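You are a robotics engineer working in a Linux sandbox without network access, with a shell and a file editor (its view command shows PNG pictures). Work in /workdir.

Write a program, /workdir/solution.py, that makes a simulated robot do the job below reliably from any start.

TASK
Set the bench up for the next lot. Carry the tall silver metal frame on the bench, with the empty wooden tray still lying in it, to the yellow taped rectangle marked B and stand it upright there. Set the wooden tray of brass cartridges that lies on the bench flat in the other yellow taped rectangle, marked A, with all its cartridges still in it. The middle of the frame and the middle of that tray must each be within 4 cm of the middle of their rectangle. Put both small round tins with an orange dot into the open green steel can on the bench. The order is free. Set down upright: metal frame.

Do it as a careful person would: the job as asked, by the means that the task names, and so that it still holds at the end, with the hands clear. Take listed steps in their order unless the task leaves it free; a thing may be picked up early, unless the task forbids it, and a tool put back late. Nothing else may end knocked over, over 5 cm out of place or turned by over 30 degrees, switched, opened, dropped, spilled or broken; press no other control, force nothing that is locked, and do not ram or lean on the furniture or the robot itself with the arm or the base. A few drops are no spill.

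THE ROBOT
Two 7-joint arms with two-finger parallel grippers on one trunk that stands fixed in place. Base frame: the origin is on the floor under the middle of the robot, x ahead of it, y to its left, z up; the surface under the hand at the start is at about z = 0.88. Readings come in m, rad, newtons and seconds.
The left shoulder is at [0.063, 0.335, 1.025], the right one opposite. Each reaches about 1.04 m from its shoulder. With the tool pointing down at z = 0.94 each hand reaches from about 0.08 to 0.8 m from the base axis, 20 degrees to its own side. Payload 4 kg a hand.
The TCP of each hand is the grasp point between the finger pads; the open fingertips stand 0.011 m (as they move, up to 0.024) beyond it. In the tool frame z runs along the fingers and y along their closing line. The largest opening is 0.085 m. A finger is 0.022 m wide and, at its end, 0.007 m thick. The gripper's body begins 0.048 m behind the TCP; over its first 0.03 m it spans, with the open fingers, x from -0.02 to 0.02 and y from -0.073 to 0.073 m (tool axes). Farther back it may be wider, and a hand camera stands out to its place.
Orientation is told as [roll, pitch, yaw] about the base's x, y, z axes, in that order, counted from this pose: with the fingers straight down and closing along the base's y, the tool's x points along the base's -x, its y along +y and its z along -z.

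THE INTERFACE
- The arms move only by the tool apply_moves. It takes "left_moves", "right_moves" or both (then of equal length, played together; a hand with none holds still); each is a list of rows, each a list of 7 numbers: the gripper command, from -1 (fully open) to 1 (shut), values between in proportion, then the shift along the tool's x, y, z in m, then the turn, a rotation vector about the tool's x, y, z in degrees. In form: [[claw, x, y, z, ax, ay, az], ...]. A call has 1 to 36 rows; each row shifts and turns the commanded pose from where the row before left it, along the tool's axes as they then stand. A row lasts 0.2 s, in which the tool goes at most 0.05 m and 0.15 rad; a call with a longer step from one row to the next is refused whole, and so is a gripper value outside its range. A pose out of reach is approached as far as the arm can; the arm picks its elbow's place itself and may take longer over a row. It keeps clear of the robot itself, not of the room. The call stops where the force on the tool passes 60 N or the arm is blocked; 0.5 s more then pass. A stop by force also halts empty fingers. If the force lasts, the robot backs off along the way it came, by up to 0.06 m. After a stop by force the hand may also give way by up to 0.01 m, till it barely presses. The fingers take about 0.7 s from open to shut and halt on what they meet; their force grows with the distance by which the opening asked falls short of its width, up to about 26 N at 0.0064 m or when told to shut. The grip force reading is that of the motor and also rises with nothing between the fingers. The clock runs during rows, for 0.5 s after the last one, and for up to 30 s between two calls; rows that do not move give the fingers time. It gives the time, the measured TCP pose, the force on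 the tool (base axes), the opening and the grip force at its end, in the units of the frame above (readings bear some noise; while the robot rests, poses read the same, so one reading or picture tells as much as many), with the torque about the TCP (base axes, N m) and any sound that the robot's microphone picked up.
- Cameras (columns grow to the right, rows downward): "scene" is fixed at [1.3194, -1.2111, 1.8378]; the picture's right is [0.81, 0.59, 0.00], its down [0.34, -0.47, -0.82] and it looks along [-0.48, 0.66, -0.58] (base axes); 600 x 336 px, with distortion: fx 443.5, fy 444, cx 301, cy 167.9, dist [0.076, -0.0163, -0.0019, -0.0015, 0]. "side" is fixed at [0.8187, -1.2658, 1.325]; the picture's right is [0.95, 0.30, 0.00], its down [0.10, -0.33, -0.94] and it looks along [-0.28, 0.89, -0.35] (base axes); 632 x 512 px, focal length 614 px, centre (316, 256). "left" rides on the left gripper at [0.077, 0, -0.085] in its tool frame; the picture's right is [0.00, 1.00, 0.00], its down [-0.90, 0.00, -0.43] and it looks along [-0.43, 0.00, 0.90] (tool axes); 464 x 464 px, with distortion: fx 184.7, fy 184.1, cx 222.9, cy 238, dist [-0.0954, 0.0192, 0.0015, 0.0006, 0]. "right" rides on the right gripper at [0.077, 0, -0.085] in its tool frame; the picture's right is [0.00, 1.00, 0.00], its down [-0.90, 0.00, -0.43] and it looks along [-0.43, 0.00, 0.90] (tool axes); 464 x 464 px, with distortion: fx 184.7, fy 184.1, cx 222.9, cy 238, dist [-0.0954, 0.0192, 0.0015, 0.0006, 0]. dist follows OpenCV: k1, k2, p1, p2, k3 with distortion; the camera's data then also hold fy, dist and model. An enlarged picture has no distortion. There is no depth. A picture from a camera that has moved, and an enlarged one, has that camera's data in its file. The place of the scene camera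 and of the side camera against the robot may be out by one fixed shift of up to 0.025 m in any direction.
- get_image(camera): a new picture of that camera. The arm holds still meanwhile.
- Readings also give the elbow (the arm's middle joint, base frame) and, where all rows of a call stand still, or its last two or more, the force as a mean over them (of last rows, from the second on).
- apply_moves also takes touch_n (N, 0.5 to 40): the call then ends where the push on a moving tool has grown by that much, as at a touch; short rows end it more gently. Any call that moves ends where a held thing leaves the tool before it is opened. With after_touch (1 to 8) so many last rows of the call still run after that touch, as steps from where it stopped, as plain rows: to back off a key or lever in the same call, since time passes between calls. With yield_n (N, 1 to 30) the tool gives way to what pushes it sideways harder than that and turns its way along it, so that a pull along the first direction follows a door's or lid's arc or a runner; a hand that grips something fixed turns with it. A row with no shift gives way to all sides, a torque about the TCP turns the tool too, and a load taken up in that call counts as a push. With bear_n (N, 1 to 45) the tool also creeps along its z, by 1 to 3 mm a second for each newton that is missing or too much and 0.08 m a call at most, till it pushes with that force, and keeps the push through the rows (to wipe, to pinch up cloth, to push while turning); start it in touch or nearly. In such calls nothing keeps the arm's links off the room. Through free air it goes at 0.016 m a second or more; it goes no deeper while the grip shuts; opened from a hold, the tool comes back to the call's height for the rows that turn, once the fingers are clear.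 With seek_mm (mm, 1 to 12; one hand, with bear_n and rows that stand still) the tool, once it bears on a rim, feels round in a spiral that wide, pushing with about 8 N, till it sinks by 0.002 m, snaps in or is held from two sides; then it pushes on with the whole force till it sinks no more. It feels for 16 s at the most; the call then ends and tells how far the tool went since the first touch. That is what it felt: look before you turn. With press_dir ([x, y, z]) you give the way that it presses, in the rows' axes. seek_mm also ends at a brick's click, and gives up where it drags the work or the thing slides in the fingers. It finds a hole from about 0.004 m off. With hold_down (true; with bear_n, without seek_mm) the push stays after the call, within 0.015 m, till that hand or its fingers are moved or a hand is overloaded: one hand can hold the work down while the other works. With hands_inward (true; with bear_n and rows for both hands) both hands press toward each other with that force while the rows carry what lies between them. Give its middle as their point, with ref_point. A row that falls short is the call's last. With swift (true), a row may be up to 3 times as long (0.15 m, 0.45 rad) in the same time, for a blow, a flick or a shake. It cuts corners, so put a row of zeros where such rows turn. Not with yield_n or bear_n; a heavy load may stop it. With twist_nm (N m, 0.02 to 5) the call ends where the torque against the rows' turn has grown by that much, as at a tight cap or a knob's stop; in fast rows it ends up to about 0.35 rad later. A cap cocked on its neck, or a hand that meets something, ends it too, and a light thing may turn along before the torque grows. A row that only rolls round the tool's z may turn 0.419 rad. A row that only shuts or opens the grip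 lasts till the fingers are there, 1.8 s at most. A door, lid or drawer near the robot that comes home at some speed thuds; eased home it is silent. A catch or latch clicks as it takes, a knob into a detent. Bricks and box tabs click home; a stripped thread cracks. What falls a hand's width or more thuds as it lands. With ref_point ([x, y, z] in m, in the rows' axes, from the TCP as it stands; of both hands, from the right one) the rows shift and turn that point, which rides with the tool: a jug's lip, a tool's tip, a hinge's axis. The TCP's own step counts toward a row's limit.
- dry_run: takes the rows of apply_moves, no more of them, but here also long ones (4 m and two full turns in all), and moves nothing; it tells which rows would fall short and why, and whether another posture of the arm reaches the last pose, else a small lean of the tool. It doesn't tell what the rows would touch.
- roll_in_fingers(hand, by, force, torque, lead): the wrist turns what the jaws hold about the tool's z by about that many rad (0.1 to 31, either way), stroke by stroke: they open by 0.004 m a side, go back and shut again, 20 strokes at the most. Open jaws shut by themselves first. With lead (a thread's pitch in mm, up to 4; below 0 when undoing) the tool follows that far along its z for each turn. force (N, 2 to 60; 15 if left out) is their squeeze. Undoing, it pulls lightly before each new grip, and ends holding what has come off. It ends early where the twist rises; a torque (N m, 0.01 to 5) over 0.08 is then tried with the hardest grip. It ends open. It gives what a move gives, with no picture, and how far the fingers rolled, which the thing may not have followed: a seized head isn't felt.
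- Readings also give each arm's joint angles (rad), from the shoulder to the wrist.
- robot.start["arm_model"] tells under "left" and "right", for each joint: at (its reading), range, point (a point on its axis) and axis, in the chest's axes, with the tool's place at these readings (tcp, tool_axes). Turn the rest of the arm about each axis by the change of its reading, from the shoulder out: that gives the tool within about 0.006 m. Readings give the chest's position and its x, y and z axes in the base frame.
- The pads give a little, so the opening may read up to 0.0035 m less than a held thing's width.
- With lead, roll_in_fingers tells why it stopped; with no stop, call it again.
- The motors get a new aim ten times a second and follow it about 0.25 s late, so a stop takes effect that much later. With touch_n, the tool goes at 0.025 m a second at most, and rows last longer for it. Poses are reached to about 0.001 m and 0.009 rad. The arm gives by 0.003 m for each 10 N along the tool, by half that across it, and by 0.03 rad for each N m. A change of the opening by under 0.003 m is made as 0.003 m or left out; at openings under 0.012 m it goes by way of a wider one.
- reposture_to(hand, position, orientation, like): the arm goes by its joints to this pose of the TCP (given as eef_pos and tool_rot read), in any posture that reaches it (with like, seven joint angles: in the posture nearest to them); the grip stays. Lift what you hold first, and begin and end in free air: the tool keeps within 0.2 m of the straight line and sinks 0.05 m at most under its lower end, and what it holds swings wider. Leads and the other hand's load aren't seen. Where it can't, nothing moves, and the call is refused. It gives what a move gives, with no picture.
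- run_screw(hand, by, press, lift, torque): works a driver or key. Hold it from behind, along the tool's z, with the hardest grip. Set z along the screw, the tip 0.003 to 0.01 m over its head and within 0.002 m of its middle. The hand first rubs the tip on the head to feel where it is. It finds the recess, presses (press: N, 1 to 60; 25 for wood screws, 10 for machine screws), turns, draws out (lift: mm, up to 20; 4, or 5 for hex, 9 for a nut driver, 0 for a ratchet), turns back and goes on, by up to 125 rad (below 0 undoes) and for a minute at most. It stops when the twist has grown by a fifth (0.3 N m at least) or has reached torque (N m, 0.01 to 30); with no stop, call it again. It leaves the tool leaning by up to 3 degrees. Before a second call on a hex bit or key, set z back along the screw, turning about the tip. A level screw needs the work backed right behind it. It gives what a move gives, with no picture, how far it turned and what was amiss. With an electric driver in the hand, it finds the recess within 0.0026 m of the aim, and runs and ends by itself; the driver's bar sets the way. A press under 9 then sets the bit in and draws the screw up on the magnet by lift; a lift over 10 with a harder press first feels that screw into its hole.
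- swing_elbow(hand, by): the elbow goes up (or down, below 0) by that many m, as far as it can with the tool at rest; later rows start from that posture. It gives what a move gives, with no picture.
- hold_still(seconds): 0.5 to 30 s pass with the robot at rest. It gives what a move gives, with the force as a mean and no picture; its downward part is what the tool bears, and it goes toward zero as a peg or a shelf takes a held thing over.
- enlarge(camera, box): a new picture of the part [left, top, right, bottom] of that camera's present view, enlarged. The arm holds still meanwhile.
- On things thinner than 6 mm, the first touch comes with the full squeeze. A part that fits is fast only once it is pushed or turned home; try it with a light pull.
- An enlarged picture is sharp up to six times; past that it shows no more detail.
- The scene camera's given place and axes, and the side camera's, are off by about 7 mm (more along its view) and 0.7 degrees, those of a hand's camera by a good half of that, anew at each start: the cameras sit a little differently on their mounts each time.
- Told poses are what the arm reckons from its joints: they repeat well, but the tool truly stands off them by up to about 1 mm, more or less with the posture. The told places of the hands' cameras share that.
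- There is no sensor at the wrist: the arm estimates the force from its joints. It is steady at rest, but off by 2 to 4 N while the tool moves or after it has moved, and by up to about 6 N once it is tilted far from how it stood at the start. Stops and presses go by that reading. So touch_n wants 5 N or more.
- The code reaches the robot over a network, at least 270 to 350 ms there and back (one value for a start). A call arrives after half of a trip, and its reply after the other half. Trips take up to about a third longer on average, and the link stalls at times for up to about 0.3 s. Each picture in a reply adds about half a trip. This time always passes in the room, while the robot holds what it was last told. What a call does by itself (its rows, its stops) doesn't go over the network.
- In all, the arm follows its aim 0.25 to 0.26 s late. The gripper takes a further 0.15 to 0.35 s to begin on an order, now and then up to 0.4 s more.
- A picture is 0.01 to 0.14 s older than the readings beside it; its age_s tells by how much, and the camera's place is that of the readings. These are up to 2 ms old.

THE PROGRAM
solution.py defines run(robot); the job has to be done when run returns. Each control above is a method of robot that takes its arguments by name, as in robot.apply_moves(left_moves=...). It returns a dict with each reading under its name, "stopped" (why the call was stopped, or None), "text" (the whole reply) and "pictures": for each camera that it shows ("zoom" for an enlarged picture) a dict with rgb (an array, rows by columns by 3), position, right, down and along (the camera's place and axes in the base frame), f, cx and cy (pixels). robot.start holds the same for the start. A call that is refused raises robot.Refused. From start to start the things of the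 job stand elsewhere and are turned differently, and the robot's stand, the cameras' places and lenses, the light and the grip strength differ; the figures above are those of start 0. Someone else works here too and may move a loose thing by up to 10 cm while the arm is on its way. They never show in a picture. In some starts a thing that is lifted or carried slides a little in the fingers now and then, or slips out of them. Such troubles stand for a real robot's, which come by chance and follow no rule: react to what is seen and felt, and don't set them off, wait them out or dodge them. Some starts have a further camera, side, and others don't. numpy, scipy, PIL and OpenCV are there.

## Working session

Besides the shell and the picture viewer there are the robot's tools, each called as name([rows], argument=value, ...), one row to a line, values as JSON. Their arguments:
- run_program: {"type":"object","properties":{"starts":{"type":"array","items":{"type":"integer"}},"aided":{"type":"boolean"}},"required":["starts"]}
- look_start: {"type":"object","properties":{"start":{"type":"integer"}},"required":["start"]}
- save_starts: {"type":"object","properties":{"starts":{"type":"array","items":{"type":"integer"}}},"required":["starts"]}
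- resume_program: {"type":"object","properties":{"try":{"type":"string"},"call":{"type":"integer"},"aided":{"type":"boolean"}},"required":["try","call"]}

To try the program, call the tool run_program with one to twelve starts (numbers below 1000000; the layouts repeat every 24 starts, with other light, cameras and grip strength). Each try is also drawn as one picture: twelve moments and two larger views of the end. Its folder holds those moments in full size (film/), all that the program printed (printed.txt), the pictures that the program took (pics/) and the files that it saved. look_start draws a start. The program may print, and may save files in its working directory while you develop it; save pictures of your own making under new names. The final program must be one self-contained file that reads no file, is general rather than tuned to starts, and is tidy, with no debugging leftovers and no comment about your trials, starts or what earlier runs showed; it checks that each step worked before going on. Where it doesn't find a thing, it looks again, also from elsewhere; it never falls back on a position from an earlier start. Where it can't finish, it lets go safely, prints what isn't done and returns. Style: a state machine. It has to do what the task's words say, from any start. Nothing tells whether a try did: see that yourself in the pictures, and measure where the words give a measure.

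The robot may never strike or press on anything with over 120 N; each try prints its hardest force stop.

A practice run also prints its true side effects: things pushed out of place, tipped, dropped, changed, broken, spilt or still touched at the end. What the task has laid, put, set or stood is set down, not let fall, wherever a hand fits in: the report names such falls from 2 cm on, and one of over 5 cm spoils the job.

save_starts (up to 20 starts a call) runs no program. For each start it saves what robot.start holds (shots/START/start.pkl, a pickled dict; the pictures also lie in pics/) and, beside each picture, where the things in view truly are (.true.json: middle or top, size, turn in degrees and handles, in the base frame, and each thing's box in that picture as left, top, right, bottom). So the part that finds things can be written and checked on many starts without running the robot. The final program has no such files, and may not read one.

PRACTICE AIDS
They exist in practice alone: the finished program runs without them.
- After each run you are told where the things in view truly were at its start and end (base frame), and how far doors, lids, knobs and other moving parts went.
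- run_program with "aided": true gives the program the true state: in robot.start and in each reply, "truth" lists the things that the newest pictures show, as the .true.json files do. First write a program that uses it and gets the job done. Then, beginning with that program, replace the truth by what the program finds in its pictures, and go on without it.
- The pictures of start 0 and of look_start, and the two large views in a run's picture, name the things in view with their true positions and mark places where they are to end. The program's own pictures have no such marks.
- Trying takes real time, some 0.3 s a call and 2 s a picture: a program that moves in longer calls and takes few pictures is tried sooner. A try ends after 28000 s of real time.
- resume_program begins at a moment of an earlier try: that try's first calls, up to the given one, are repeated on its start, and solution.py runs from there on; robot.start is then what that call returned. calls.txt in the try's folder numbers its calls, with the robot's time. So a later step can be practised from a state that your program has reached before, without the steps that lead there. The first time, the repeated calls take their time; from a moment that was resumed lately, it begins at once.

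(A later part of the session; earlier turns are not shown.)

```bash
cd /workdir; cat src/30_view.py src/40_find.py
```

```text
# ------------------------------------------------------------------------------------------ pictures

CAMERA_MOUNT = pose([0.077, 0, -0.085]) @ turn("y", np.radians(-25.5)) @ turn("z", np.pi / 2)
Edges = namedtuple("Edges", "points directions")


def blurred(image, sigma):
    return cv2.GaussianBlur(image, (0, 0), sigma) if sigma else image


class View:
    """A picture from a hand camera, which can be read at points in the room."""

    def __init__(self, picture, mount_error, opening, white=None, holding=False):
        self.rgb = picture["rgb"].astype(np.float32) + 4
        self.pose = pose(picture["position"], np.stack([picture[k] for k in ("right", "down", "along")], 1)) @ mount_error
        self.focal = np.array([picture["f"], picture.get("fy", picture["f"])], np.float32)
        self.centre = np.array([picture["cx"], picture["cy"]], np.float32)
        self.lens = np.array(picture.get("dist", np.zeros(5)), np.float32)
        self.opening, self.holding, self.layers = opening, holding, {}
        self.white = self.bench_colour() if white is None else white

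    def rays(self, points):
        """Sideways and downward slopes of the rays to the points; far off the picture for points behind."""
        local = (points - self.pose[:3, 3]).astype(np.float32) @ self.pose[:3, :3].astype(np.float32)
        depth = np.maximum(local[..., 2], 1e-3)
        return np.clip(local[..., 0] / depth, -3, 3), np.clip(local[..., 1] / depth, -3, 3)

    def project(self, points):
        x, y = self.rays(points)
        k1, k2, p1, p2, k3 = self.lens
        r = x * x + y * y
        scale = 1 + r * (k1 + r * (k2 + r * k3))
        return (self.centre[0] + self.focal[0] * (x * scale + 2 * p1 * x * y + p2 * (r + 2 * x * x)),
                self.centre[1] + self.focal[1] * (y * scale + p1 * (r + 2 * y * y) + 2 * p2 * x * y))

    def shows(self, points, boxes=()):
        """Which points are in the picture and hidden neither by the gripper nor by the boxes."""
        (u, v), (x, y) = self.project(points), self.rays(points)
        seen = (u > 2) & (u < self.rgb.shape[1] - 3) & (v > 2) & (v < self.rgb.shape[0] - 3)
        aside = np.abs(x) - self.opening / 0.236
        between_fingers = (aside < -0.1) & (y < 0.55) & (not self.holding)
        seen &= between_fingers | (y < np.clip(1.2 * (aside - 0.13), 0, 0.3) + (-0.04 if self.holding else 0.06))
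        for box in boxes:
            inverse = np.linalg.inv(box.pose)
            eye = apply(inverse, [self.pose[:3, 3]])[0]
            sight, half = apply(inverse, points) - eye + 1e-9, np.maximum(box.half + box.radius - 0.001, 1e-4)
            crossings = np.sort([(-half - eye) / sight, (half - eye) / sight], axis=0)
            seen &= np.maximum(crossings[0].max(-1), 0) > np.minimum(crossings[1].min(-1), 1)
        return seen

    def read(self, image, points):
        """The image's values where the points show."""
        u, v = self.project(points)
        flat = [np.resize(c, (c.size // 1024 + 1, 1024)) for c in (u, v)]
        return cv2.remap(image, *flat, cv2.INTER_LINEAR).reshape((-1,) + image.shape[2:])[:u.size].reshape(u.shape + image.shape[2:])

    def bench_colour(self):
        points = bench_grid((0.45, 0.9), (-0.6, 0.6), 0.02, 0)
        colours = self.read(self.rgb, points)[self.shows(points)]
        return np.median(colours[colours.sum(1) >= np.percentile(colours.sum(1), 30)], axis=0)

    def layer(self, name, blur=0.0):
        """An image derived from the picture, its colours taken against those of the bench."""
        if (name, blur) not in self.layers:
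            self.layers[name, blur] = blurred(self.layer(name), blur) if blur else self.derive(name)
        return self.layers[name, blur]

    def derive(self, name):
        colour = blurred(self.rgb / self.white, 0.7)
        red, green, blue = np.moveaxis(np.log(colour), 2, 0)
        light, warmth = colour.mean(2), red - blue
        if name == "edges":         # strength times the cosine and sine of twice the edge's direction
            dx, dy = (cv2.Sobel(colour, -1, *order, scale=1 / 8) for order in ((1, 0), (0, 1)))
            tensor = np.dstack([(dx * dx - dy * dy).mean(2), 2 * (dx * dy).mean(2)])
            slope = np.linalg.norm(tensor, axis=2) ** 0.5 + 1e-6
            return tensor / (slope * (slope + 0.03 * (blurred(light, 6) + 0.3)))[..., None]
        if name == "dark":
            return np.clip((0.55 - light) / 0.2, 0, 1) * (green - red > -0.08)
        if name == "wood":
            return np.clip((red - green - 0.3 * (green - blue) - 0.03) / 0.05, 0, 1) * (warmth > 0.2) * (light > 0.1)
        if name == "wood or brass":
            return np.clip((warmth - 0.2) / 0.2, 0, 1) * np.clip((green - blue - 0.08) / 0.1, 0, 1) * (light > 0.2)
        if name == "tape":
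            return np.clip((green - blue - 0.08) / 0.25, 0, 1) * (red - green < 0.15) * (light > 0.6)
        return {"light": light, "warmth": warmth}[name]

    def edge_strength(self, edges, blur):
        """How well the picture shows an edge that runs the right way, from -1 to 1, at each edge point."""
        (u, v), (u_on, v_on) = self.project(edges.points), self.project(edges.points + 0.002 * edges.directions)
        du, dv = u_on - u, v_on - v
        field = self.read(self.layer("edges", blur), edges.points)
        return (field[..., 0] * (dv * dv - du * du) - field[..., 1] * 2 * du * dv) / (du * du + dv * dv + 1e-9)

    def pixels_per_metre(self, point):
        return float(self.focal[0] / np.linalg.norm(point - self.pose[:3, 3]))


def bench_grid(xs, ys, step, height):
    x, y = np.meshgrid(np.arange(xs[0], xs[1] + 1e-9, step), np.arange(ys[0], ys[1] + 1e-9, step), indexing="ij")
    return np.stack([x, y, np.full_like(x, BENCH + height)], -1)


def lines(segments, spacing):
    """Edge points along straight segments."""
    points, directions = [], []
    for a, b in np.array(segments, float):
        count = max(2, round(np.linalg.norm(b - a) / spacing))
        points.append(a + np.outer((np.arange(count) + 0.5) / count, b - a))
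        directions.append(np.tile(unit(b - a), (count, 1)))
    return Edges(np.concatenate(points), np.concatenate(directions))


def box_segments(*boxes):
    corners = np.array(list(product(SIDES, repeat=3)))
    pairs = [(a, b) for a in range(8) for b in range(a) if np.abs(corners[a] - corners[b]).sum() == 2]
    return [apply(box.pose, corners[list(pair)] * box.half) for box in boxes for pair in pairs]


def moved(edges, matrices):
    return Edges(apply(matrices, edges.points), edges.directions @ np.swapaxes(matrices[..., :3, :3], -1, -2))


def grid_round(middle, reach, step):
    counts = np.round(np.divide(reach, np.maximum(step, 1e-9)))
    axes = [size * np.arange(-count, count + 1) for size, count in zip(step, counts)]
    return np.asarray(middle) + np.stack(np.meshgrid(*axes, indexing="ij"), -1).reshape(-1, len(axes))


def best_of(score, candidates):
    values = np.concatenate([score(candidates[k:k + 2000]) for k in range(0, len(candidates), 2000)])
    return candidates[np.argmax(values)], float(values.max())


def climb(score, start, step, halvings):
    """Go uphill on ever finer grids."""
    step, best, value = np.array(step, float), np.array(start, float), 0.0
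    for _ in range(halvings):
        for _ in range(4):
            before, (best, value) = best, best_of(score, grid_round(best, 2 * step, step))
            if (np.abs(best - before) <= 1.5 * step).all():
                break
        step /= 2
    return best, value


def find_mount_error(pictures):
    """How a hand camera truly sits, from where the open finger pads show in its pictures."""
    inner, outer, tip, root = OPEN / 2, OPEN / 2 + 0.0065, 0.011, -0.0265
    segments = [[(x, side * y, z) for x, y, z in ends] for side in SIDES for ends in (
        ((-0.011, inner, root), (-0.011, inner, tip)), ((0.011, inner, root), (0.011, inner, tip)),
        ((0.011, outer, root), (0.011, outer, tip)), ((-0.011, inner, tip), (0.011, inner, tip)),
        ((0.011, inner, tip), (0.011, outer, tip)), ((0.011, inner, root), (0.011, outer, root)))]
    pads = moved(lines(segments, 0.002), np.linalg.inv(CAMERA_MOUNT))
    views = [View(picture, np.eye(4), OPEN, picture["rgb"].mean((0, 1)).astype(np.float32)) for picture in pictures]
    for view in views:
        view.pose = np.eye(4)

    def error_of(values):
        return pose(values[..., :3]) @ turn("z", values[..., 3])

    def score(candidates, blur):
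        edges = moved(pads, np.linalg.inv(error_of(candidates)))
        return sum(view.edge_strength(edges, blur).mean(-1) for view in views) / len(views)

    rough, _ = best_of(lambda c: score(c, 1.2), grid_round(np.zeros(4), (0.01, 0.01, 0.015, 0), (0.001, 0.001, 0.0015, 0)))
    fine, quality = climb(lambda c: score(c, 0), rough, (0.0005, 0.0005, 0.001, 0.004), 3)
    return error_of(fine), quality


# ------------------------------------------------------------------------------------- finding things

Shape = namedtuple("Shape", "edges solid")
Sighting = namedtuple("Sighting", "place quality")

TRAY_MOUTH = Box(pose([0, 0, 2 * TRAY_HALF[2]]), np.array([TRAY_HALF[0] - TRAY_WALL, 0.1205, 1e-4]))
TRAY_SHAPE = Shape(lines(box_segments(*TRAY) + [edge for edge in box_segments(TRAY_MOUTH) if edge[:, 2].min() > 0.024], 0.006), TRAY)
FLANGE_OUTLINE = np.array([(0.057, 0.0665, 0.15), (0.037, 0.0665, 0.273), (0.082, 0.0665, 0.273), (0.082, 0.0665, 0.15)])
TAB_OUTLINE = np.array([(0.082, 0.0375, 0.276), (0.082, 0.0375, 0.3295), (0.082, 0, 0.3295)])
PLATE_OUTLINE = [outline[k:k + 2] * (s, t, 1) for outline in (FLANGE_OUTLINE, TAB_OUTLINE)
                 for k in range(len(outline) - 1) for s, t in product(SIDES, SIDES)]
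FRAME_SHEETS = [*(span((0.077 * s, 0.082 * s), (-0.0665, 0.0665), (0, 0.273)) for s in SIDES),
                *(span((0.055 * s, 0.082 * s), (0.0625 * t, 0.0665 * t), (0, 0.273)) for s, t in product(SIDES, SIDES))]
FRAME_SHAPE = Shape(lines(box_segments(FRAME_BLOCK, *FRAME_ENDS, FRAME_TRAY) + PLATE_OUTLINE, 0.007),
                    [FRAME_BLOCK, FRAME_TRAY, *FRAME_ENDS, *FRAME_TABS, *FRAME_SHEETS])
LID_OUTLINE = [((0.002, 0.081 * s, z), (0.302, 0.081 * s, z)) for s in SIDES for z in (-0.0065, 0.016)]
LID_OUTLINE += [((x, -0.081, -0.0065), (x, 0.081, -0.0065)) for x in (0.002, 0.302)]
LID_SHEETS = [span((0.002, 0.302), (-0.081, 0.081), (-0.0065, 0), LID_AXES),
              *(span((0.002, 0.302), (0.078 * s, 0.081 * s), (-0.0065, 0.016), LID_AXES) for s in SIDES)]
CAN_SHAPE = Shape(lines([*box_segments(CAN_BODY), *apply(LID_AXES, LID_OUTLINE)], 0.01), [CAN_BODY, *LID_SHEETS])
RING = np.array([heading(angle) for angle in np.arange(40) * np.pi / 20])
TIN_RINGS = np.vstack([RING * 0.0078, RING[::2] * 0.023])         # round the dot and round the top
TIN_SHAPE = Shape(Edges(TIN_RINGS + [0, 0, TIN_HEIGHT], unit(np.cross(TIN_RINGS, [0, 0, 1]))), [])

MAP_STEP = 0.005
MAP = bench_grid((0.2, 1.1), (-0.85, 0.85), MAP_STEP, 0)[..., :2]


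def bench_map(views, name, height, boxes=(), unseen=0.0):
    """A layer of each view, laid out on a level plane at this height over the bench."""
    points = np.dstack([MAP, np.full(MAP.shape[:2], BENCH + height)])
    return np.array([np.where(view.shows(points, boxes), view.read(view.layer(name), points), unseen) for view in views], np.float32)


def match_rectangle(field, half, yaws, hollow=None, surround=0.02):
    """Where a rectangle (or a band `hollow` wide along its edge) stands out most from what surrounds it."""
    x, y = np.meshgrid(*[np.arange(-42, 43) * MAP_STEP] * 2, indexing="ij")
    best = Sighting(None, -np.inf)
    for yaw in yaws:
        outside = np.maximum(np.abs(x * np.cos(yaw) + y * np.sin(yaw)) - half[0], np.abs(y * np.cos(yaw) - x * np.sin(yaw)) - half[1])
        on = (outside <= 0) & (outside >= -(hollow or 1))
        off = (outside < surround) & (outside > -(hollow or 1) - surround) & ~on
        response = cv2.filter2D(field, -1, on / on.sum() - off / off.sum(), borderType=cv2.BORDER_CONSTANT)
        cell = np.unravel_index(np.argmax(response), response.shape)
        if response[cell] > best.quality:
            best = Sighting(np.array([*MAP[cell], yaw]), float(response[cell]))
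    return best


def map_clear_of(boxes, margin):
    return distances(np.dstack([MAP, np.full(MAP.shape[:2], BENCH + 0.01)]), boxes).min(-1) > margin


def edge_match(shape, views, near, blur, boxes=()):
    """A score for places close to `near`: how well the views show the shape's edges there, at most 1."""
    seen = [view.shows(moved(shape.edges, on_bench(near)).points, [*placed(shape.solid, near), *boxes]) for view in views]
    parts = [(view, Edges(*(values[shown] for values in shape.edges)), round(blur * view.pixels_per_metre(on_bench(near)[:3, 3]), 1))
             for view, shown in zip(views, seen) if shown.any()]
    count = max(sum(shown.sum() for shown in seen), 0.15 * len(shape.edges.points))
    return lambda places: np.zeros(len(places)) + sum(
        view.edge_strength(moved(edges, on_bench(places)), sigma).sum(-1) for view, edges, sigma in parts) / count


def fit(shape, views, place, reach=0.02, swing=0.12, boxes=()):
    """The place near `place` at which the shape's edges match the pictures best."""
    yaw_step = 0.035 if swing else 0.0
    rough, _ = best_of(edge_match(shape, views, place, 0.004, boxes), grid_round(place, (reach, reach, swing), (0.004, 0.004, yaw_step)))
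    fine, _ = climb(edge_match(shape, views, rough, 0.001, boxes), rough, (0.002, 0.002, yaw_step / 2), 2)
    return Sighting(*climb(edge_match(shape, views, fine, 0, boxes), fine, (0.0008, 0.0008, yaw_step / 6), 3))


def find_spots(views):
    """The two taped rectangles, the left one first."""
    tape, spots = bench_map(views, "tape", 0).max(0), []
    for _ in range(2):
        spot = match_rectangle(tape, SPOT_HALF + TAPE_WIDTH, np.radians(np.arange(-9, 10, 1.5)), TAPE_WIDTH, 0.012)
        if spot.quality < 0.15:
            return None
        spots.append(spot.place)
        tape *= map_clear_of(placed([Box(np.eye(4), np.array([*SPOT_HALF, 1]))], spot.place), TAPE_WIDTH + 0.012)
    return sorted(spots, key=lambda spot: -spot[1])


def read_letter(view, spot):
    """The letter inside a rectangle, told by its holes: one in an A, two in a B."""
    inside = bench_grid(*(SPOT_HALF[:, None] + TAPE_WIDTH) * [-1, 1], 0.0006, -BENCH)
    light = view.read(view.layer("light"), apply(on_bench(spot), inside))
    ground = cv2.morphologyEx(blurred(light, 2), cv2.MORPH_CLOSE, np.ones((45, 45), np.uint8))
    ground = np.minimum(ground, cv2.medianBlur(np.uint8(np.clip(100 * ground, 0, 255)), 91) / 100)
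    for threshold in (0.65, 0.75, 0.55):
        contours, tree = cv2.findContours(np.uint8(light < threshold * ground), cv2.RETR_CCOMP, cv2.CHAIN_APPROX_NONE)
        for index, contour in enumerate(contours):
            left, top, width, height = cv2.boundingRect(contour)
            if not (28 < width < 52 and 34 < height < 54 and ground[top:top + height, left:left + width].min() > 0.6):
                continue
            holes = sum(parent == index and cv2.contourArea(other) > 20 for other, parent in zip(contours, tree[0, :, 3]))
            filled = cv2.contourArea(cv2.convexHull(contour)) / (width * height)
            if holes == 1 and filled < 0.7:
                return "A"
            if holes == 2 and filled > 0.78:
                return "B"
    return None


def find_tray(views):
    """The tray of cartridges, roughly: wood and brass, and the brass makes it far more striped than the empty tray."""
    wood = [cv2.morphologyEx(image, cv2.MORPH_CLOSE, np.ones((3, 3))) for image in bench_map(views, "wood or brass", 0.02)]
    stripes = [np.clip(blurred(np.abs(image - blurred(image, 2)), 2) / 0.12, 0, 1) for image in bench_map(views, "light", 0.02)]
    return match_rectangle(np.multiply(wood, stripes).max(0), TRAY_HALF, np.radians(np.arange(0, 180, 6)))


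def fit_tray(view, place, reach, boxes=()):
    """A cartridge has edges much like those of an end wall, so along the tray its outline is matched by colour."""
    found = fit(TRAY_SHAPE, [view], place, reach, 5 * reach, boxes).place
    along = np.array([*heading(found[2] + np.pi / 2)[:2], 0])
    found = found + along * np.dot(place - found, along)
    probes = bench_grid(*np.outer(TRAY_HALF[:2] + [-0.01, 0.04], SIDES), 0.002, -BENCH).reshape(-1, 3)
    for stretch in (reach, reach / 2):
        points = apply(on_bench(found), probes)
        weights = np.where(view.shows(points, placed(TRAY, found)), -1.0, 1.0) * view.shows(points, boxes)
        found, _ = best_of(lambda places: view.read(view.layer("wood", 1), apply(on_bench(places), probes)) @ weights,
                           found + np.outer(grid_round([0], [stretch], [0.001]), along))
    nearby = grid_round(found, (0.003, 0.003, 0.016), (0.001, 0.001, 0.004))
    return Sighting(*best_of(edge_match(TRAY_SHAPE, [view], found, 0.0005, boxes), nearby))


def fuller_end(view, tray):
    """Above zero if the end slot at the tray's -y holds a cartridge and the other is empty; below zero the other way round.

    Brass has a bright streak along it, and is less red than wood.
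    """
    strip = bench_grid((-0.035, 0.035), (END_SLOT - 0.009, END_SLOT + 0.005), 0.002, 0.021 - BENCH)
    points = apply(on_bench(tray), [strip * (1, end, 1) for end in SIDES])
    if view.shows(points).mean() < 0.9:
        return 0.0
    red, green, _ = np.moveaxis(np.log(view.read(view.rgb / view.white, points).mean(1) + 0.01), 2, 0)
    brass = green.max(1) + 2 * (green - red).max(1)
    return float(brass[0] - brass[1])


def find_frame(views, tray):
    """The frame, first roughly by what shows of the empty tray in it."""
    wood = bench_map(views, "wood or brass", 0.02).max(0) * map_clear_of(placed(TRAY, tray), 0.015)
    rough = match_rectangle(wood, TRAY_HALF, np.radians(np.arange(0, 180, 6))).place
    starts = [rough + [*(shift * heading(rough[2] + np.pi / 2)[:2]), 0] for shift in (0, -0.05, 0.05)]
    return max((fit(FRAME_SHAPE, views, start, 0.032, 0.25) for start in starts), key=lambda found: found.quality)


def fit_frame(view, place, reach):
    """Many of the frame's edges run alike, so a match close by must also be better than any farther off."""
    return max((fit(FRAME_SHAPE, [view], place, search, 0.1) for search in (reach, 0.11)), key=lambda found: found.quality)


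def find_can(views, boxes):
    """The can, first roughly as the place at which its body and its lid look dark from everywhere."""
    dark = bench_map(views, "dark", 0.09, boxes, unseen=1.0).min(0)
    middles = MAP[::3, ::3][dark[::3, ::3] > 0.5]
    if not len(middles):
        return Sighting(None, 0.0)
    inside = outline_points([box._replace(half=np.maximum(box.half - 0.012, 0)) for box in (CAN_BODY, CAN_LID)])

    def darkness(places):
        points = apply(on_bench(places), inside)
        return sum(np.where(view.shows(points, boxes), view.read(view.layer("dark", 1.5), points), 0.75).mean(-1) for view in views)

    yaws = [end + skew for end in (0, np.pi) for skew in np.radians(np.arange(-42, 43, 6))]
    rough, _ = best_of(darkness, np.array([(*middle, yaw) for middle in middles for yaw in yaws]))
    return fit(CAN_SHAPE, views, rough, 0.036, 0.14, boxes)


def find_dots(views, middle, reach, boxes=()):
    """Places with an orange dot in a grey disc of a tin's size, the clearest first."""
    step = 0.002
    points = bench_grid(*(middle[k] + np.multiply(SIDES, reach[k] + 0.03) for k in (0, 1)), step, TIN_HEIGHT)
    offsets = np.stack(np.meshgrid(*[np.arange(-12, 13) * step] * 2, indexing="ij"), -1)
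    radius, sector = np.linalg.norm(offsets, axis=2), (np.arctan2(offsets[..., 1], offsets[..., 0]) // (np.pi / 3)) % 6

    def mean_over(image, mask):
        return cv2.filter2D(image, -1, mask / mask.sum())

    response = np.zeros(points.shape[:2], np.float32)
    for view in views:
        warmth = view.read(view.layer("warmth"), points)
        round_it = np.array([mean_over(warmth, (radius > 0.015) & (radius < 0.023) & (sector == k)) for k in range(6)])
        contrast = mean_over(warmth, radius < 0.007) - round_it.max(0) - np.maximum(round_it.mean(0) - 0.08, 0)
        response = np.maximum(response, contrast * view.shows(points, boxes))
    peaks = (response == cv2.dilate(response, np.ones((31, 31)))) & (response > 0.08)
    found = [Sighting(np.array([*points[cell][:2], 0]), float(response[cell])) for cell in zip(*np.nonzero(peaks))]
    return sorted(found, key=lambda sighting: -sighting.quality)


def fit_tin(view, place, reach, boxes=()):
    """The tin with an orange dot next to a place, in a close or an enlarged view."""
    dots = [dot.place for dot in find_dots([view], place, (reach, reach), boxes) if dot.quality > 0.2]
    if not dots:
        return Sighting(place, 0.0)
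    return fit(TIN_SHAPE, [view], min(dots, key=lambda dot: apart(dot, place)), 0.008, 0, boxes)


def find_tins_in_can(view, can):
    """The middles, in the can's axes, of bright discs of a tin's size on its dark floor."""
    step = 0.003
    floor = bench_grid((0.004 - CAN_HALF_LENGTH, CAN_HALF_LENGTH - 0.004), (0.004 - CAN_HALF_WIDTH, CAN_HALF_WIDTH - 0.004),
                       step, CAN_FLOOR + TIN_HEIGHT - BENCH)
    points = apply(on_bench(can), floor)
    shown = view.shows(points, placed([*CAN_SHEETS, CAN_LID], can)).astype(np.float32)
    light = view.read(view.layer("light"), points)
    radius = np.hypot(*np.meshgrid(*[np.arange(-14, 15) * step] * 2))

    def share_and_mean(mask):
        share, total = (cv2.filter2D(image, -1, mask / mask.sum(), borderType=cv2.BORDER_CONSTANT) for image in (shown, shown * light))
        return share, total / np.maximum(share, 1e-3)

    (disc_share, disc), (ring_share, ring) = share_and_mean(radius < 0.023), share_and_mean((radius > 0.032) & (radius < 0.042))
    response = np.log((disc + 0.05) / (ring + 0.05)) * (disc_share > 0.6) * (ring_share > 0.3) * (disc > 0.35)
    peaks = (response == cv2.dilate(response, np.ones((23, 23)))) & (response > 0.5)
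    return list(floor[peaks])
```

```bash
cd /workdir; cat src/50_handling.py src/55_entry.py; cat dev/mk.py dev/tail.py dev/lg.py dev/ed.py dev/ev.py dev/t_disc.py
```

```text
# ------------------------------------------------------------------------------------------ planning

# A way to move a thing: take it by `grip` (the tool's pose in the thing's axes) and lead it via a place to a goal.
# The hand may be tilted about its x while it stands off, and straightens as it closes in.
Option = namedtuple("Option", "grip via goal cost tilt", defaults=[0.0])
Plan = namedtuple("Plan", "cost hand style start option posture")

# How a thing is handled: the jaws come `opening` wide from `standoff` away, and then read `width` on it.
# On the way, `fit` must find it in a view with `least_quality`.
Style = namedtuple("Style", "thing model fit least_quality opening standoff width lift")
TIN_PICK = Style("tin", TIN, fit_tin, 0.4, 0.072, 0.11, 0.051, 0.0)
FRAME_TURN = Style("frame", FRAME, fit_frame, 0.23, OPEN, 0.07, 0.064, 0.024)
FRAME_CARRY = Style("frame", FRAME, fit_frame, 0.23, OPEN, 0.11, 0.057, 0.024)
TRAY_SLIDE = Style("tray", TRAY, fit_tray, 0.35, 0.026, 0.1, 0.004, 0.0)

LONGEST_LEVER = 0.162       # with the frame on a longer one, a joint of the wrist gives way


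def course(start, option, steps=10):
    """The places that a thing passes through, turning the shorter way on each leg."""
    corners = np.array([start, option.via, option.goal], float)
    corners[:, 2] = np.unwrap(corners[:, 2])
    return polyline(corners, steps)


def stood_off(grip, style, tilt, shares):
    """Tool poses on the way to a grip: at a share of 1 the hand stands off, at 0 it is there."""
    return drawn_back(grip, style.standoff * np.asarray(shares)) @ turn("x", np.multiply.outer(tilt, shares))


def plan_handling(hand, style, start, options, obstacles):
    """The options that this hand can carry out, as plans, the best first."""
    if not options:
        return []
    arm, fingers = hand.arm, hand_spheres(style.opening)
    things = np.array([[*on_bench([start] * 4), *on_bench(course(start, option), style.lift), *on_bench([option.goal] * 4)]
                       for option in options])
    backoff = np.concatenate([np.linspace(1, 0, 4), np.zeros(things.shape[1] - 8), np.linspace(0, 1, 4)])
    grips = things @ np.array([option.grip for option in options])[:, None]
    paths = stood_off(grips, style, [option.tilt for option in options], backoff)
    costs = np.array([option.cost for option in options], float)
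    if style is not TIN_PICK:
        outline = outline_points(FRAME_HULL if style.thing == "frame" else style.model)
        room = np.array([distances(apply(way, outline), obstacles).min((1, 2)) for way in things[:, 4:-4]])
        fits = (room >= np.minimum(room[:, :1] - 0.002, 0.012)).all(1)
        costs += np.where(fits, 0.02 / np.maximum(room[:, 2:].min(1), 0.008), np.inf)

    # Options that begin at the same tool pose share the postures for it.
    _, firsts, beginnings = np.unique(paths[:, 0].reshape(-1, 16), axis=0, return_index=True, return_inverse=True)
    tries = min(150, 1500 // len(firsts))
    postures, reached = arm.solve(paths[firsts, 0], tries, hand.posture)
    distinct = np.unique(np.round(postures / 0.1), axis=0, return_index=True)[1]
    distinct = distinct[reached[distinct]]
    if style.lift and len(distinct):
        ways, _ = arm.track(postures[distinct], paths[firsts[distinct // tries], :4])
        distinct = distinct[arm.wrist_lever(ways[:, -1], things[0, 0, :3, 3]) < LONGEST_LEVER]
    chosen, postures_chosen = np.nonzero((beginnings.reshape(-1, 1) == distinct // tries) & np.isfinite(costs)[:, None])
    if not len(chosen):
        return []
    kept = np.random.default_rng(0).permutation(len(chosen))[:2500]
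    chosen = chosen[kept]
    ways, follows = arm.track(postures[distinct[postures_chosen[kept]]], paths[chosen])
    costs = costs[chosen] + 0.15 / (np.abs(arm.slack(ways).min(1)) + 0.1) + 0.08 * np.abs(ways[:, 0] - hand.posture).sum(1)
    if style.lift:
        lever = arm.wrist_lever(ways[:, 4:-4], things[chosen, 4:-4, :3, 3]).max(1)
        follows &= lever < LONGEST_LEVER
        costs += 40 * np.maximum(lever - 0.12, 0)
    follows &= arm.elbow_up(ways[:, -1])

    plans, body = [], fingers[fingers[:, 2] < -0.04]
    for k in (k for k in np.argsort(costs) if follows[k]):
        room = arm.clearance(ways[k], fingers, obstacles).min()
        middles, radii = arm.spheres(ways[k], body)
        own_room = (distances(apply(np.linalg.inv(things[chosen[k]]), middles), style.model).min(2) - radii).min()
        if min(room, own_room + 0.002, arm.clearance(ways[k], body, [BENCH_SLAB]).min()) > 0.004:
            plans.append(Plan(costs[k] + 0.03 / min(room, 0.05), hand, style, start, options[chosen[k]], ways[k, 0]))
            if len(plans) == 120:
                break
    return by_cost([plans])


def by_cost(lists_of_plans):
    return sorted((plan for plans in lists_of_plans for plan in plans), key=lambda plan: plan.cost)


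def tin_options(tin):
    """Jaws round the tin, their tips just over the bench: upright, or leaning where there is no room."""
    options = []
    for spin, lean in product(np.radians(np.arange(0, 360, 15)), np.radians([0, 18])):
        tips = tool_pose([0, 0, 0.003 + 0.011 * np.sin(lean)], heading(spin, lean - np.pi / 2), heading(spin))
        options.append(Option(drawn_back(tips, fingertip_reach(2 * TIN_RADIUS)), tin, tin, 5 * lean))
    return options


def frame_carry_options(start, spot, side):
    """A level hand over and under the block, which reaches far.

    The wrist bears the frame only while the hand points across the bench, in line with the forearm,
    so the hand enters the frame at an angle and leaves it a little askew in the rectangle.
    """
    options = []
    for face, camera, angle in product(SIDES, SIDES, np.radians([-22, -14, 0, 14, 22])):
        along = face * np.pi / 2 + angle
        if not 0.45 < -side * wrap(start[2] + along) < 1.95:
            continue
        middle = [-face * 0.013 * np.sign(angle) * (angle / 0.384) ** 2, 0, BLOCK_HEIGHT]
        grip = drawn_back(tool_pose(middle, heading(along), heading(along + camera * np.pi / 2)), 0.007 + 0.012 * abs(angle))
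        for skew, aside in product(np.radians([14, 20, 26, 32, 40]), (0, 0.014)):
            goal = spot + [0, -aside, -side * skew - face * np.pi / 2]
            swing = wrap(goal[2] - start[2])
            vias = [goal - [back, across, share * swing]
                    for (back, across), share in product(((0.16, 0.04), (0.08, 0.08), (0.24, 0.14)), (0.15, 0.6))]
            effort = 3 * skew + 40 * aside + 3 * angle ** 2
            options += [Option(grip, via, goal, effort + 2 * (apart(start, via) + apart(via, goal)))
                        for via in vias + [goal - [*(goal - start)[:2] / 2, swing / 2]]]
    return options


def frame_turn_options(start, spot):
    """A hand from above, to stand the frame where and how a level hand can take it."""
    options = []
    stands = [start[:2], *(spot[:2] - offset for offset in product((0.38, 0.3, 0.22), (0.05, 0.15, 0.25)))]
    for stand, yaw, camera, lean, tilt in product(stands, np.radians([-50, -30, 30, 45]), SIDES, (0.15, 0.42), (-0.28, 0, 0.28)):
        pads = tool_pose([0, 0, BLOCK_HEIGHT + 0.002], [camera * np.sin(lean), 0, -np.cos(lean)], np.array([camera, 0, 0]))
        goal = np.array([*stand, start[2] + wrap(yaw - start[2], np.pi)])
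        effort = 3 * apart(start, goal) + 0.3 * abs(goal[2] - start[2]) + 0.5 * (yaw > 0) + abs(tilt)
        options.append(Option(drawn_back(pads, 0.003), (start + goal) / 2, goal, effort, tilt))
    return options


def tray_options(start, spot):
    """A pinch on the middle of the wall at the tray's -x, where the gap between two bullets admits a finger."""
    options = []
    for side, camera, lean, skew, detour in product(SIDES, SIDES, np.radians([-30, -15, 0, 15, 30]), (0, 0.2),
                                                    ((0, 0), (0.06, -0.12), (-0.1, 0))):
        tips = tool_pose([TRAY_WALL / 2 - TRAY_HALF[0], 0, 0.0085 + 0.011 * abs(np.sin(lean))],
                         [0, np.sin(lean), -np.cos(lean)], np.array([0, camera, 0]))
        goal = spot + [0, 0, skew + side * np.pi / 2]
        swing = wrap(goal[2] - start[2])
        via = [*((start[:2] + goal[:2]) / 2 + detour), start[2] + swing / 2]
        effort = 2 * abs(lean) + 0.7 * abs(swing) + 6 * skew + 3 * np.hypot(*detour)
        options.append(Option(drawn_back(tips, fingertip_reach(0)), np.array(via), goal, effort))
    return options


class CanEntry:
    """The way of a hand down into the can, with the most room to the walls and the lid."""

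    HEIGHTS = BENCH + np.array([0.235, 0.155, 0.085])       # of the tin at the corners of the way
    RELEASE_WIDTH = 0.061

    def __init__(self, arm, can, tin_in_tool, obstacles, tins_inside):
        self.arm, self.can, self.tin_in_tool = arm, can, tin_in_tool
        self.hand = np.vstack([hand_spheres(self.RELEASE_WIDTH), tin_spheres(tin_in_tool)])
        self.walls = placed(CAN_WALLS, can)
        self.around = placed([CAN_LID, *CAN_LID_FITTINGS], can) + obstacles
        self.floor = placed([span((-0.3, 0.3), (-0.3, 0.3), (-0.2, CAN_FLOOR))], can)
        self.floor += placed([Box(pose([*tin[:2], 0]), np.array([0.012, 0.012, 0]), 0.018) for tin in tins_inside], can)

    def tin_at(self, postures):
        return (self.arm.tool(postures) @ self.tin_in_tool)[..., :3, 3]

    def gaps(self, postures):
        """The distances of every sphere from the walls, from what stands around and from the floor."""
        middles, radii = self.arm.spheres(postures, self.hand)
        return [(distances(middles, boxes).min(2) - radii).reshape(postures.shape[:-1] + (-1,))
                for boxes in (self.walls, self.around, self.floor)]

    def strain(self, postures):
        """Residuals that grow as anything comes close or a joint nears its limit."""
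        walls, around, floor = self.gaps(postures)
        nearness = -np.concatenate([walls / 0.005, around / 0.008, (floor - 0.001) / 0.0015], -1)
        beyond = np.maximum(self.arm.low - postures, postures - self.arm.high) + 0.1
        terms = [np.exp(np.minimum(nearness, 0)) + np.maximum(nearness, 0), 10 * np.maximum(beyond, 0)]
        return np.concatenate(terms, -1).reshape(len(postures), -1)

    def drop(self, postures):
        """How far the tin's middle sinks when it is let go."""
        return self.tin_at(postures)[..., 2] - (BENCH + CAN_FLOOR + TIN_HEIGHT / 2)

    def end_residuals(self, postures):
        inside = apply(np.linalg.inv(on_bench(self.can)), self.tin_at(postures))
        drop = self.drop(postures)
        return np.column_stack([self.strain(postures), 20 * drop, 80 * np.maximum(drop - 0.014, 0),
                                500 * np.maximum(drop - 0.034, 0),
                                200 * np.maximum(np.abs(inside[:, :2]) - [0.12, 0.05], 0)])

    def way_residuals(self, ways):
        corners = ways.reshape(len(ways), 4, 7)
        legs = np.diff(corners, axis=1)
        between = corners[:, :-1, None] + np.array([0, 1 / 3, 2 / 3])[:, None] * legs[:, :, None]
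        idle = np.linalg.svd(self.arm.jacobian(corners[:, :-1] + legs / 2)[0])[2][:, 6].reshape(legs.shape)
        swivel = idle * (idle * legs).sum(2, keepdims=True)         # rows of tool moves cannot swing the elbow
        return np.column_stack([self.end_residuals(corners[:, -1]), 0.6 * self.strain(between),
                                100 * (self.tin_at(corners[:, :-1])[..., 2] - self.HEIGHTS),
                                0.8 * legs.reshape(len(ways), -1), 30 * swivel.reshape(len(ways), -1)])

    def search(self, near):
        """The four corner postures of the best way, from above the rim to the floor."""
        end = on_bench(self.can)[:3, 3] + [-0.03, 0, 0.04]
        targets = [tool_pose(end, [0.4, lean, -1], heading(spin))
                   for lean in (-0.3, 0.3) for spin in np.radians([-135, -45, 45, 135])]
        guesses, _ = self.arm.solve(np.array(targets), 5, near)
        guesses[:, :3] = [(-0.4 * side, 1.2, -1.5 * side) for side in np.resize((1, 1, 0, -1, -1), len(guesses))]
        for _ in range(15):
            guesses = self.arm.step(guesses, np.repeat(targets, 5, 0), 1e-3)[0]
        guesses[:, ::2] = wrap(guesses[:, ::2])
        ends, costs = minimise(self.end_residuals, guesses, 50)
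        ends = ends[np.argsort(costs + 0.02 * np.abs(ends - near).sum(1))[:6]]
        corners = [ends]
        for height in self.HEIGHTS[::-1]:
            tools = self.arm.tool(corners[0])
            rise = (height - self.tin_at(corners[0])[:, 2]) / np.maximum(-tools[:, 2, 2], 0.5)
            targets, postures = drawn_back(tools, rise), corners[0]
            for _ in range(5):
                postures = self.arm.step(postures, targets, 1e-3)[0]
            corners.insert(0, postures)
        return self.refine(np.stack(corners, 1))

    def refine(self, ways):
        return minimise(self.way_residuals, np.reshape(ways, (-1, 28)), 45)[0][0].reshape(4, 7)

    def room(self, way):
        """The least room on a way, to the walls and to what stands around."""
        walls, around, _ = self.gaps(polyline(way, 8))
        return float(walls.min()), float(around.min())
import sys,re; sys.path.insert(0,'/workdir/dev')
from build import source
s=source()
if 'final' not in sys.argv:
    job=s[s.index('class Job'):]; job=job[job.index('# States that look'):job.index('# Planning')]
    s+='\nSTATES = %r\n'%re.findall(r'def (\w+)\(self\)',job)+open('/workdir/dev/tail.py').read()
if 'final' not in sys.argv: s+='\nJob.MOST_PLANS, Job.MOST_SETBACKS = 12, 12\n'
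if 'notins' in sys.argv: s+='\nJob.plan_tin = lambda self: []\n'
compile(s,'solution.py','exec'); open('/workdir/solution.py','w').write(s); print(len(s.splitlines()),'lines')

# ---- development logging
import pickle, time, traceback
LOG = {"pics": [], "calls": [], "events": []}
NOW = {"state": "", "job": None, "truth": {}}
def _place(t): return np.array([*t.get("centre", t.get("top"))[:2], np.radians(t.get("yaw", 0))])
def _truth(kind):
    T = NOW["truth"]
    if kind == "can":
        t = T.get("can lid")
        if not t: return [_place(t) - [-0.004 * ("centre" in t), 0, np.pi / 2] for n, t in T.items() if "steel can" in n]
        piv, c = np.array(t["pivot"][:2]), np.array(t["centre"][:2]); ax = np.array(t["axis"][:2]); d = unit([ax[1], -ax[0]])
        return [np.array([*(piv - 0.151 * d), np.arctan2(d[1], d[0])])]
    key = {"frame": "metal frame", "tray": "part-filled", "tin": "orange", "A": "taped spot A", "B": "taped spot B", "empty": "empty wooden"}[kind]
    return [_place(t) for n, t in T.items() if n.startswith(key)]
def _err(kind, p):
    ts = _truth(kind)
    if p is None: return kind + ":None"
    if not ts: return kind + ("" if not NOW["truth"] else ":?")
    t = min(ts, key=lambda t: apart(t, p))
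    return "%s(%.0f %.0f" % (kind, *(1e3 * (p[:2] - t[:2]))) + (")" if kind in ("tin", "A", "B") else " %.1f)" % np.degrees(wrap(p[2] - t[2], np.pi if kind == "frame" else 2 * np.pi)))
def note(*a): LOG["events"].append("@%d " % len(LOG["calls"]) + " ".join(map(str, a)))
_print = print
def print(*a, **k): note(*a); _print("@%d" % len(LOG["calls"]), *[str(x)[:110] for x in a], **k)
class Proxy:
    def __init__(s, robot): s.r, s.start, s.Refused = robot, robot.start, robot.Refused; s.note(robot.start)
    def note(s, o):
        for t in o.get("truth") or []: NOW["truth"][t["name"] + (str(np.round(t["centre"], 2)) if "tin" in t["name"] else "")] = t
    def __getattr__(s, name):
        def call(**kw):
            try: o = getattr(s.r, name)(**kw)
            except s.Refused as e: note("  refused", name, str(e)[:60]); raise
            s.note(o); job = NOW["job"]
            if o.get("pictures") and job:
                hand = job.hands[kw["camera"] == "right"]; sc = job.scene
                LOG["pics"].append(dict(state=NOW["state"], n=len(LOG["calls"]) + 1, hand=hand.name, zoom=name == "enlarge", pic=next(iter(o["pictures"].values())), width=hand.width, claw=hand.claw,
                    mount=hand.mount_error, white=hand.white, truth={k: _truth(k) for k in ("frame", "tray", "tin", "can", "A", "B", "empty")}, style=job.plan and (job.plan.style.thing, job.plan.style.width),
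                    scene=dict(frame=sc.frame, tray=sc.tray, can=sc.can, tins=list(sc.tins), inside=list(sc.tins_in_can), place=job.place, rectangles=sc.rectangles, spots=sc.spots)))
            LOG["calls"].append((NOW["state"], name, kw, {k: v for k, v in o.items() if k not in ("pictures", "truth")}))
            if o.get("stopped"): note("stop", NOW["state"], o["stopped"])
            if "heard" in o["text"]: print(NOW["state"], [l for l in o["text"].splitlines() if "heard" in l][0][-60:])
            return o
        return call
def _wrap(name):
    f = getattr(Job, name)
    def g(self):
        NOW["state"], NOW["job"] = name, self; note("->", name); r = f(self); sc = self.scene
        if name == "survey": note("survey x%d" % (len(sc.views) // 2), *[_err(k, p) for k, p in [("frame", sc.frame), ("tray", sc.tray), ("can", sc.can)] + [("tin", t) for t in sc.tins]], "in", len(sc.tins_in_can))
        if name == "choose" and self.plan: note("plan", self.plan.style.thing, self.plan.style.width, self.plan.hand.name, "%.1f" % self.plan.cost, np.round(self.plan.start, 3), np.round(self.plan.option.goal, 3))
        return r
    g.__name__ = name; setattr(Job, name, g)
for _n in STATES: _wrap(_n)
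_fit = fit
def fit(shape, views, *a, **k):
    r = _fit(shape, views, *a, **k)
    if NOW["state"] in ("measure_can", "lower_tin"):
        note("  fit", _err({id(CAN_SHAPE): "can", id(FRAME_SHAPE): "frame", id(TRAY_SHAPE): "tray"}.get(id(shape), "tin"), r.place), "q%.2f" % r.quality, "views", len(views))
    return r
def _logged(style):
    def f(view, place, reach):
        r = style.fit(view, place, reach); note("  look", _err(style.thing, r.place), "q%.2f" % r.quality, "shift %.0f" % (1e3 * apart(r.place, place))); return r
    return style._replace(fit=f)
TIN_PICK, FRAME_TURN, FRAME_CARRY, TRAY_SLIDE = map(_logged, (TIN_PICK, FRAME_TURN, FRAME_CARRY, TRAY_SLIDE))
_refine = CanEntry.refine
def _ref(self, w):
    w = _refine(self, w); note("  entry room", np.round(np.multiply(self.room(w), 1e3)), "drop %.3f" % self.drop(w[-1])); return w
CanEntry.refine = _ref
def run(robot):
    t0 = time.time(); c0 = time.process_time()
    try: Job(Proxy(robot)).run()
    except Exception: _print(traceback.format_exc()[-900:])
    LOG["start"] = robot.start; pickle.dump(LOG, open("log.pkl", "wb")); open("events.txt", "w").write("\n".join(LOG["events"]) + "\n")
    _print("real %.0f cpu %.0f" % (time.time() - t0, time.process_time() - c0))
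import sys,pickle,glob,numpy as np,cv2; sys.path.insert(0,'/workdir/dev')
np.set_printoptions(suppress=True,linewidth=200,precision=4)
from build import module; from mont import mont
m=module()
def log(r): return pickle.load(open(glob.glob(f'/workdir/runs/{r}*/log.pkl')[0],'rb'))
def view(p): return m.View(p['pic'],p['mount'],p['width'],p['white'],p['claw']==1)
def draw(V,shape,places,k=2,g=0.6,boxes=()):
    im=cv2.resize(np.clip(V.rgb-4,0,255)[:,:,::-1].astype(np.uint8),None,fx=k,fy=k,interpolation=cv2.INTER_CUBIC); im=((im/255)**g*255).astype(np.uint8)
    for pl,col in zip(places,[(0,0,255),(0,255,0),(255,128,0)]):
        P=m.apply(m.on_bench(pl),shape.edges.points); ok=V.shows(P,[*m.placed(shape.solid,pl),*boxes]); u,v=V.project(P[ok])
        for a,b in zip(u,v): cv2.circle(im,(int(((a+.5)*k-.5)*8),int(((b+.5)*k-.5)*8)),8,col,-1,cv2.LINE_AA,3)
    return im
def err(p,t,per=2*np.pi): return '(%3.0f %3.0f %4.1f)'%((p[0]-t[0])*1e3,(p[1]-t[1])*1e3,np.degrees(m.wrap(p[2]-t[2],per)))
def sub(f,a,b):
    f='/workdir/'+f; s=open(f).read(); assert s.count(a)==1,(f,a,s.count(a)); open(f,'w').write(s.replace(a,b))
def between(f,a,b,new):
    f='/workdir/'+f; s=open(f).read(); assert s.count(a)==1,(f,a,s.count(a)); i=s.index(a); j=s.index(b,i) if b else len(s); open(f,'w').write(s[:i]+new+s[j:])
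import sys,glob,pickle,numpy as np
np.set_printoptions(suppress=True,linewidth=200,precision=3)
for d in sorted(glob.glob(f'/workdir/runs/{sys.argv[1]}*')):
    ev=open(d+'/events.txt').read().splitlines(); print('==',d.split('/')[-1])
    import re
    q={k:[float(re.search(r'q(-?[\d.]+)',e).group(1)) for e in ev if 'look '+k in e] for k in ('tin','frame','tray')}
    print('  q',{k:(min(v),max(v)) for k,v in q.items() if v},'refused',sum('refused' in e for e in ev),'rooms',[e.split('room')[1].replace('drop','') for e in ev if 'entry room' in e][1::2])
    print('  plans',[' '.join(e.split()[2:6]) for e in ev if ' plan ' in e],'surveys',[e.split()[2] for e in ev if ' survey x' in e])
    L=pickle.load(open(d+'/log.pkl','rb')); t=L['pics'][-1]['truth']
    if t['frame'] and t['empty']: print('  empty-frame',(t['empty'][0]-t['frame'][0])*[1e3,1e3,57.3])
    for e in ev:
        if 'Setback' in e or 'Not done' in e: print('  ',e[:150])
from lg import *
import time
def mk(d): V=m.View.__new__(m.View); V.__dict__=d; return V
def shape(r,h=0.014): R=m.RING*r; return m.Shape(m.Edges(R+[0,0,h],m.unit(np.cross(R,[0,0,1]))),[])
data={}
for r,T in (('023_start42',(0.638,0.477)),('024_start43',(0.982,-0.021))):
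    P,out=pickle.load(open(f'/workdir/runs/{r}/x.pkl','rb'))
    for tag,d in out:
        V=mk(d); data[r,tag]=V,np.array([*T,0]); s=''
        for rad in (0.023,0.024,0.025,0.026,0.027):
            f=m.fit(shape(rad),[V],np.array([*T,0]),0.016,0); s+=' %s %.2f'%(err(f.place,[*T,0])[:-6]+')',f.quality)
        print(r,'%-10s'%tag,s)
```

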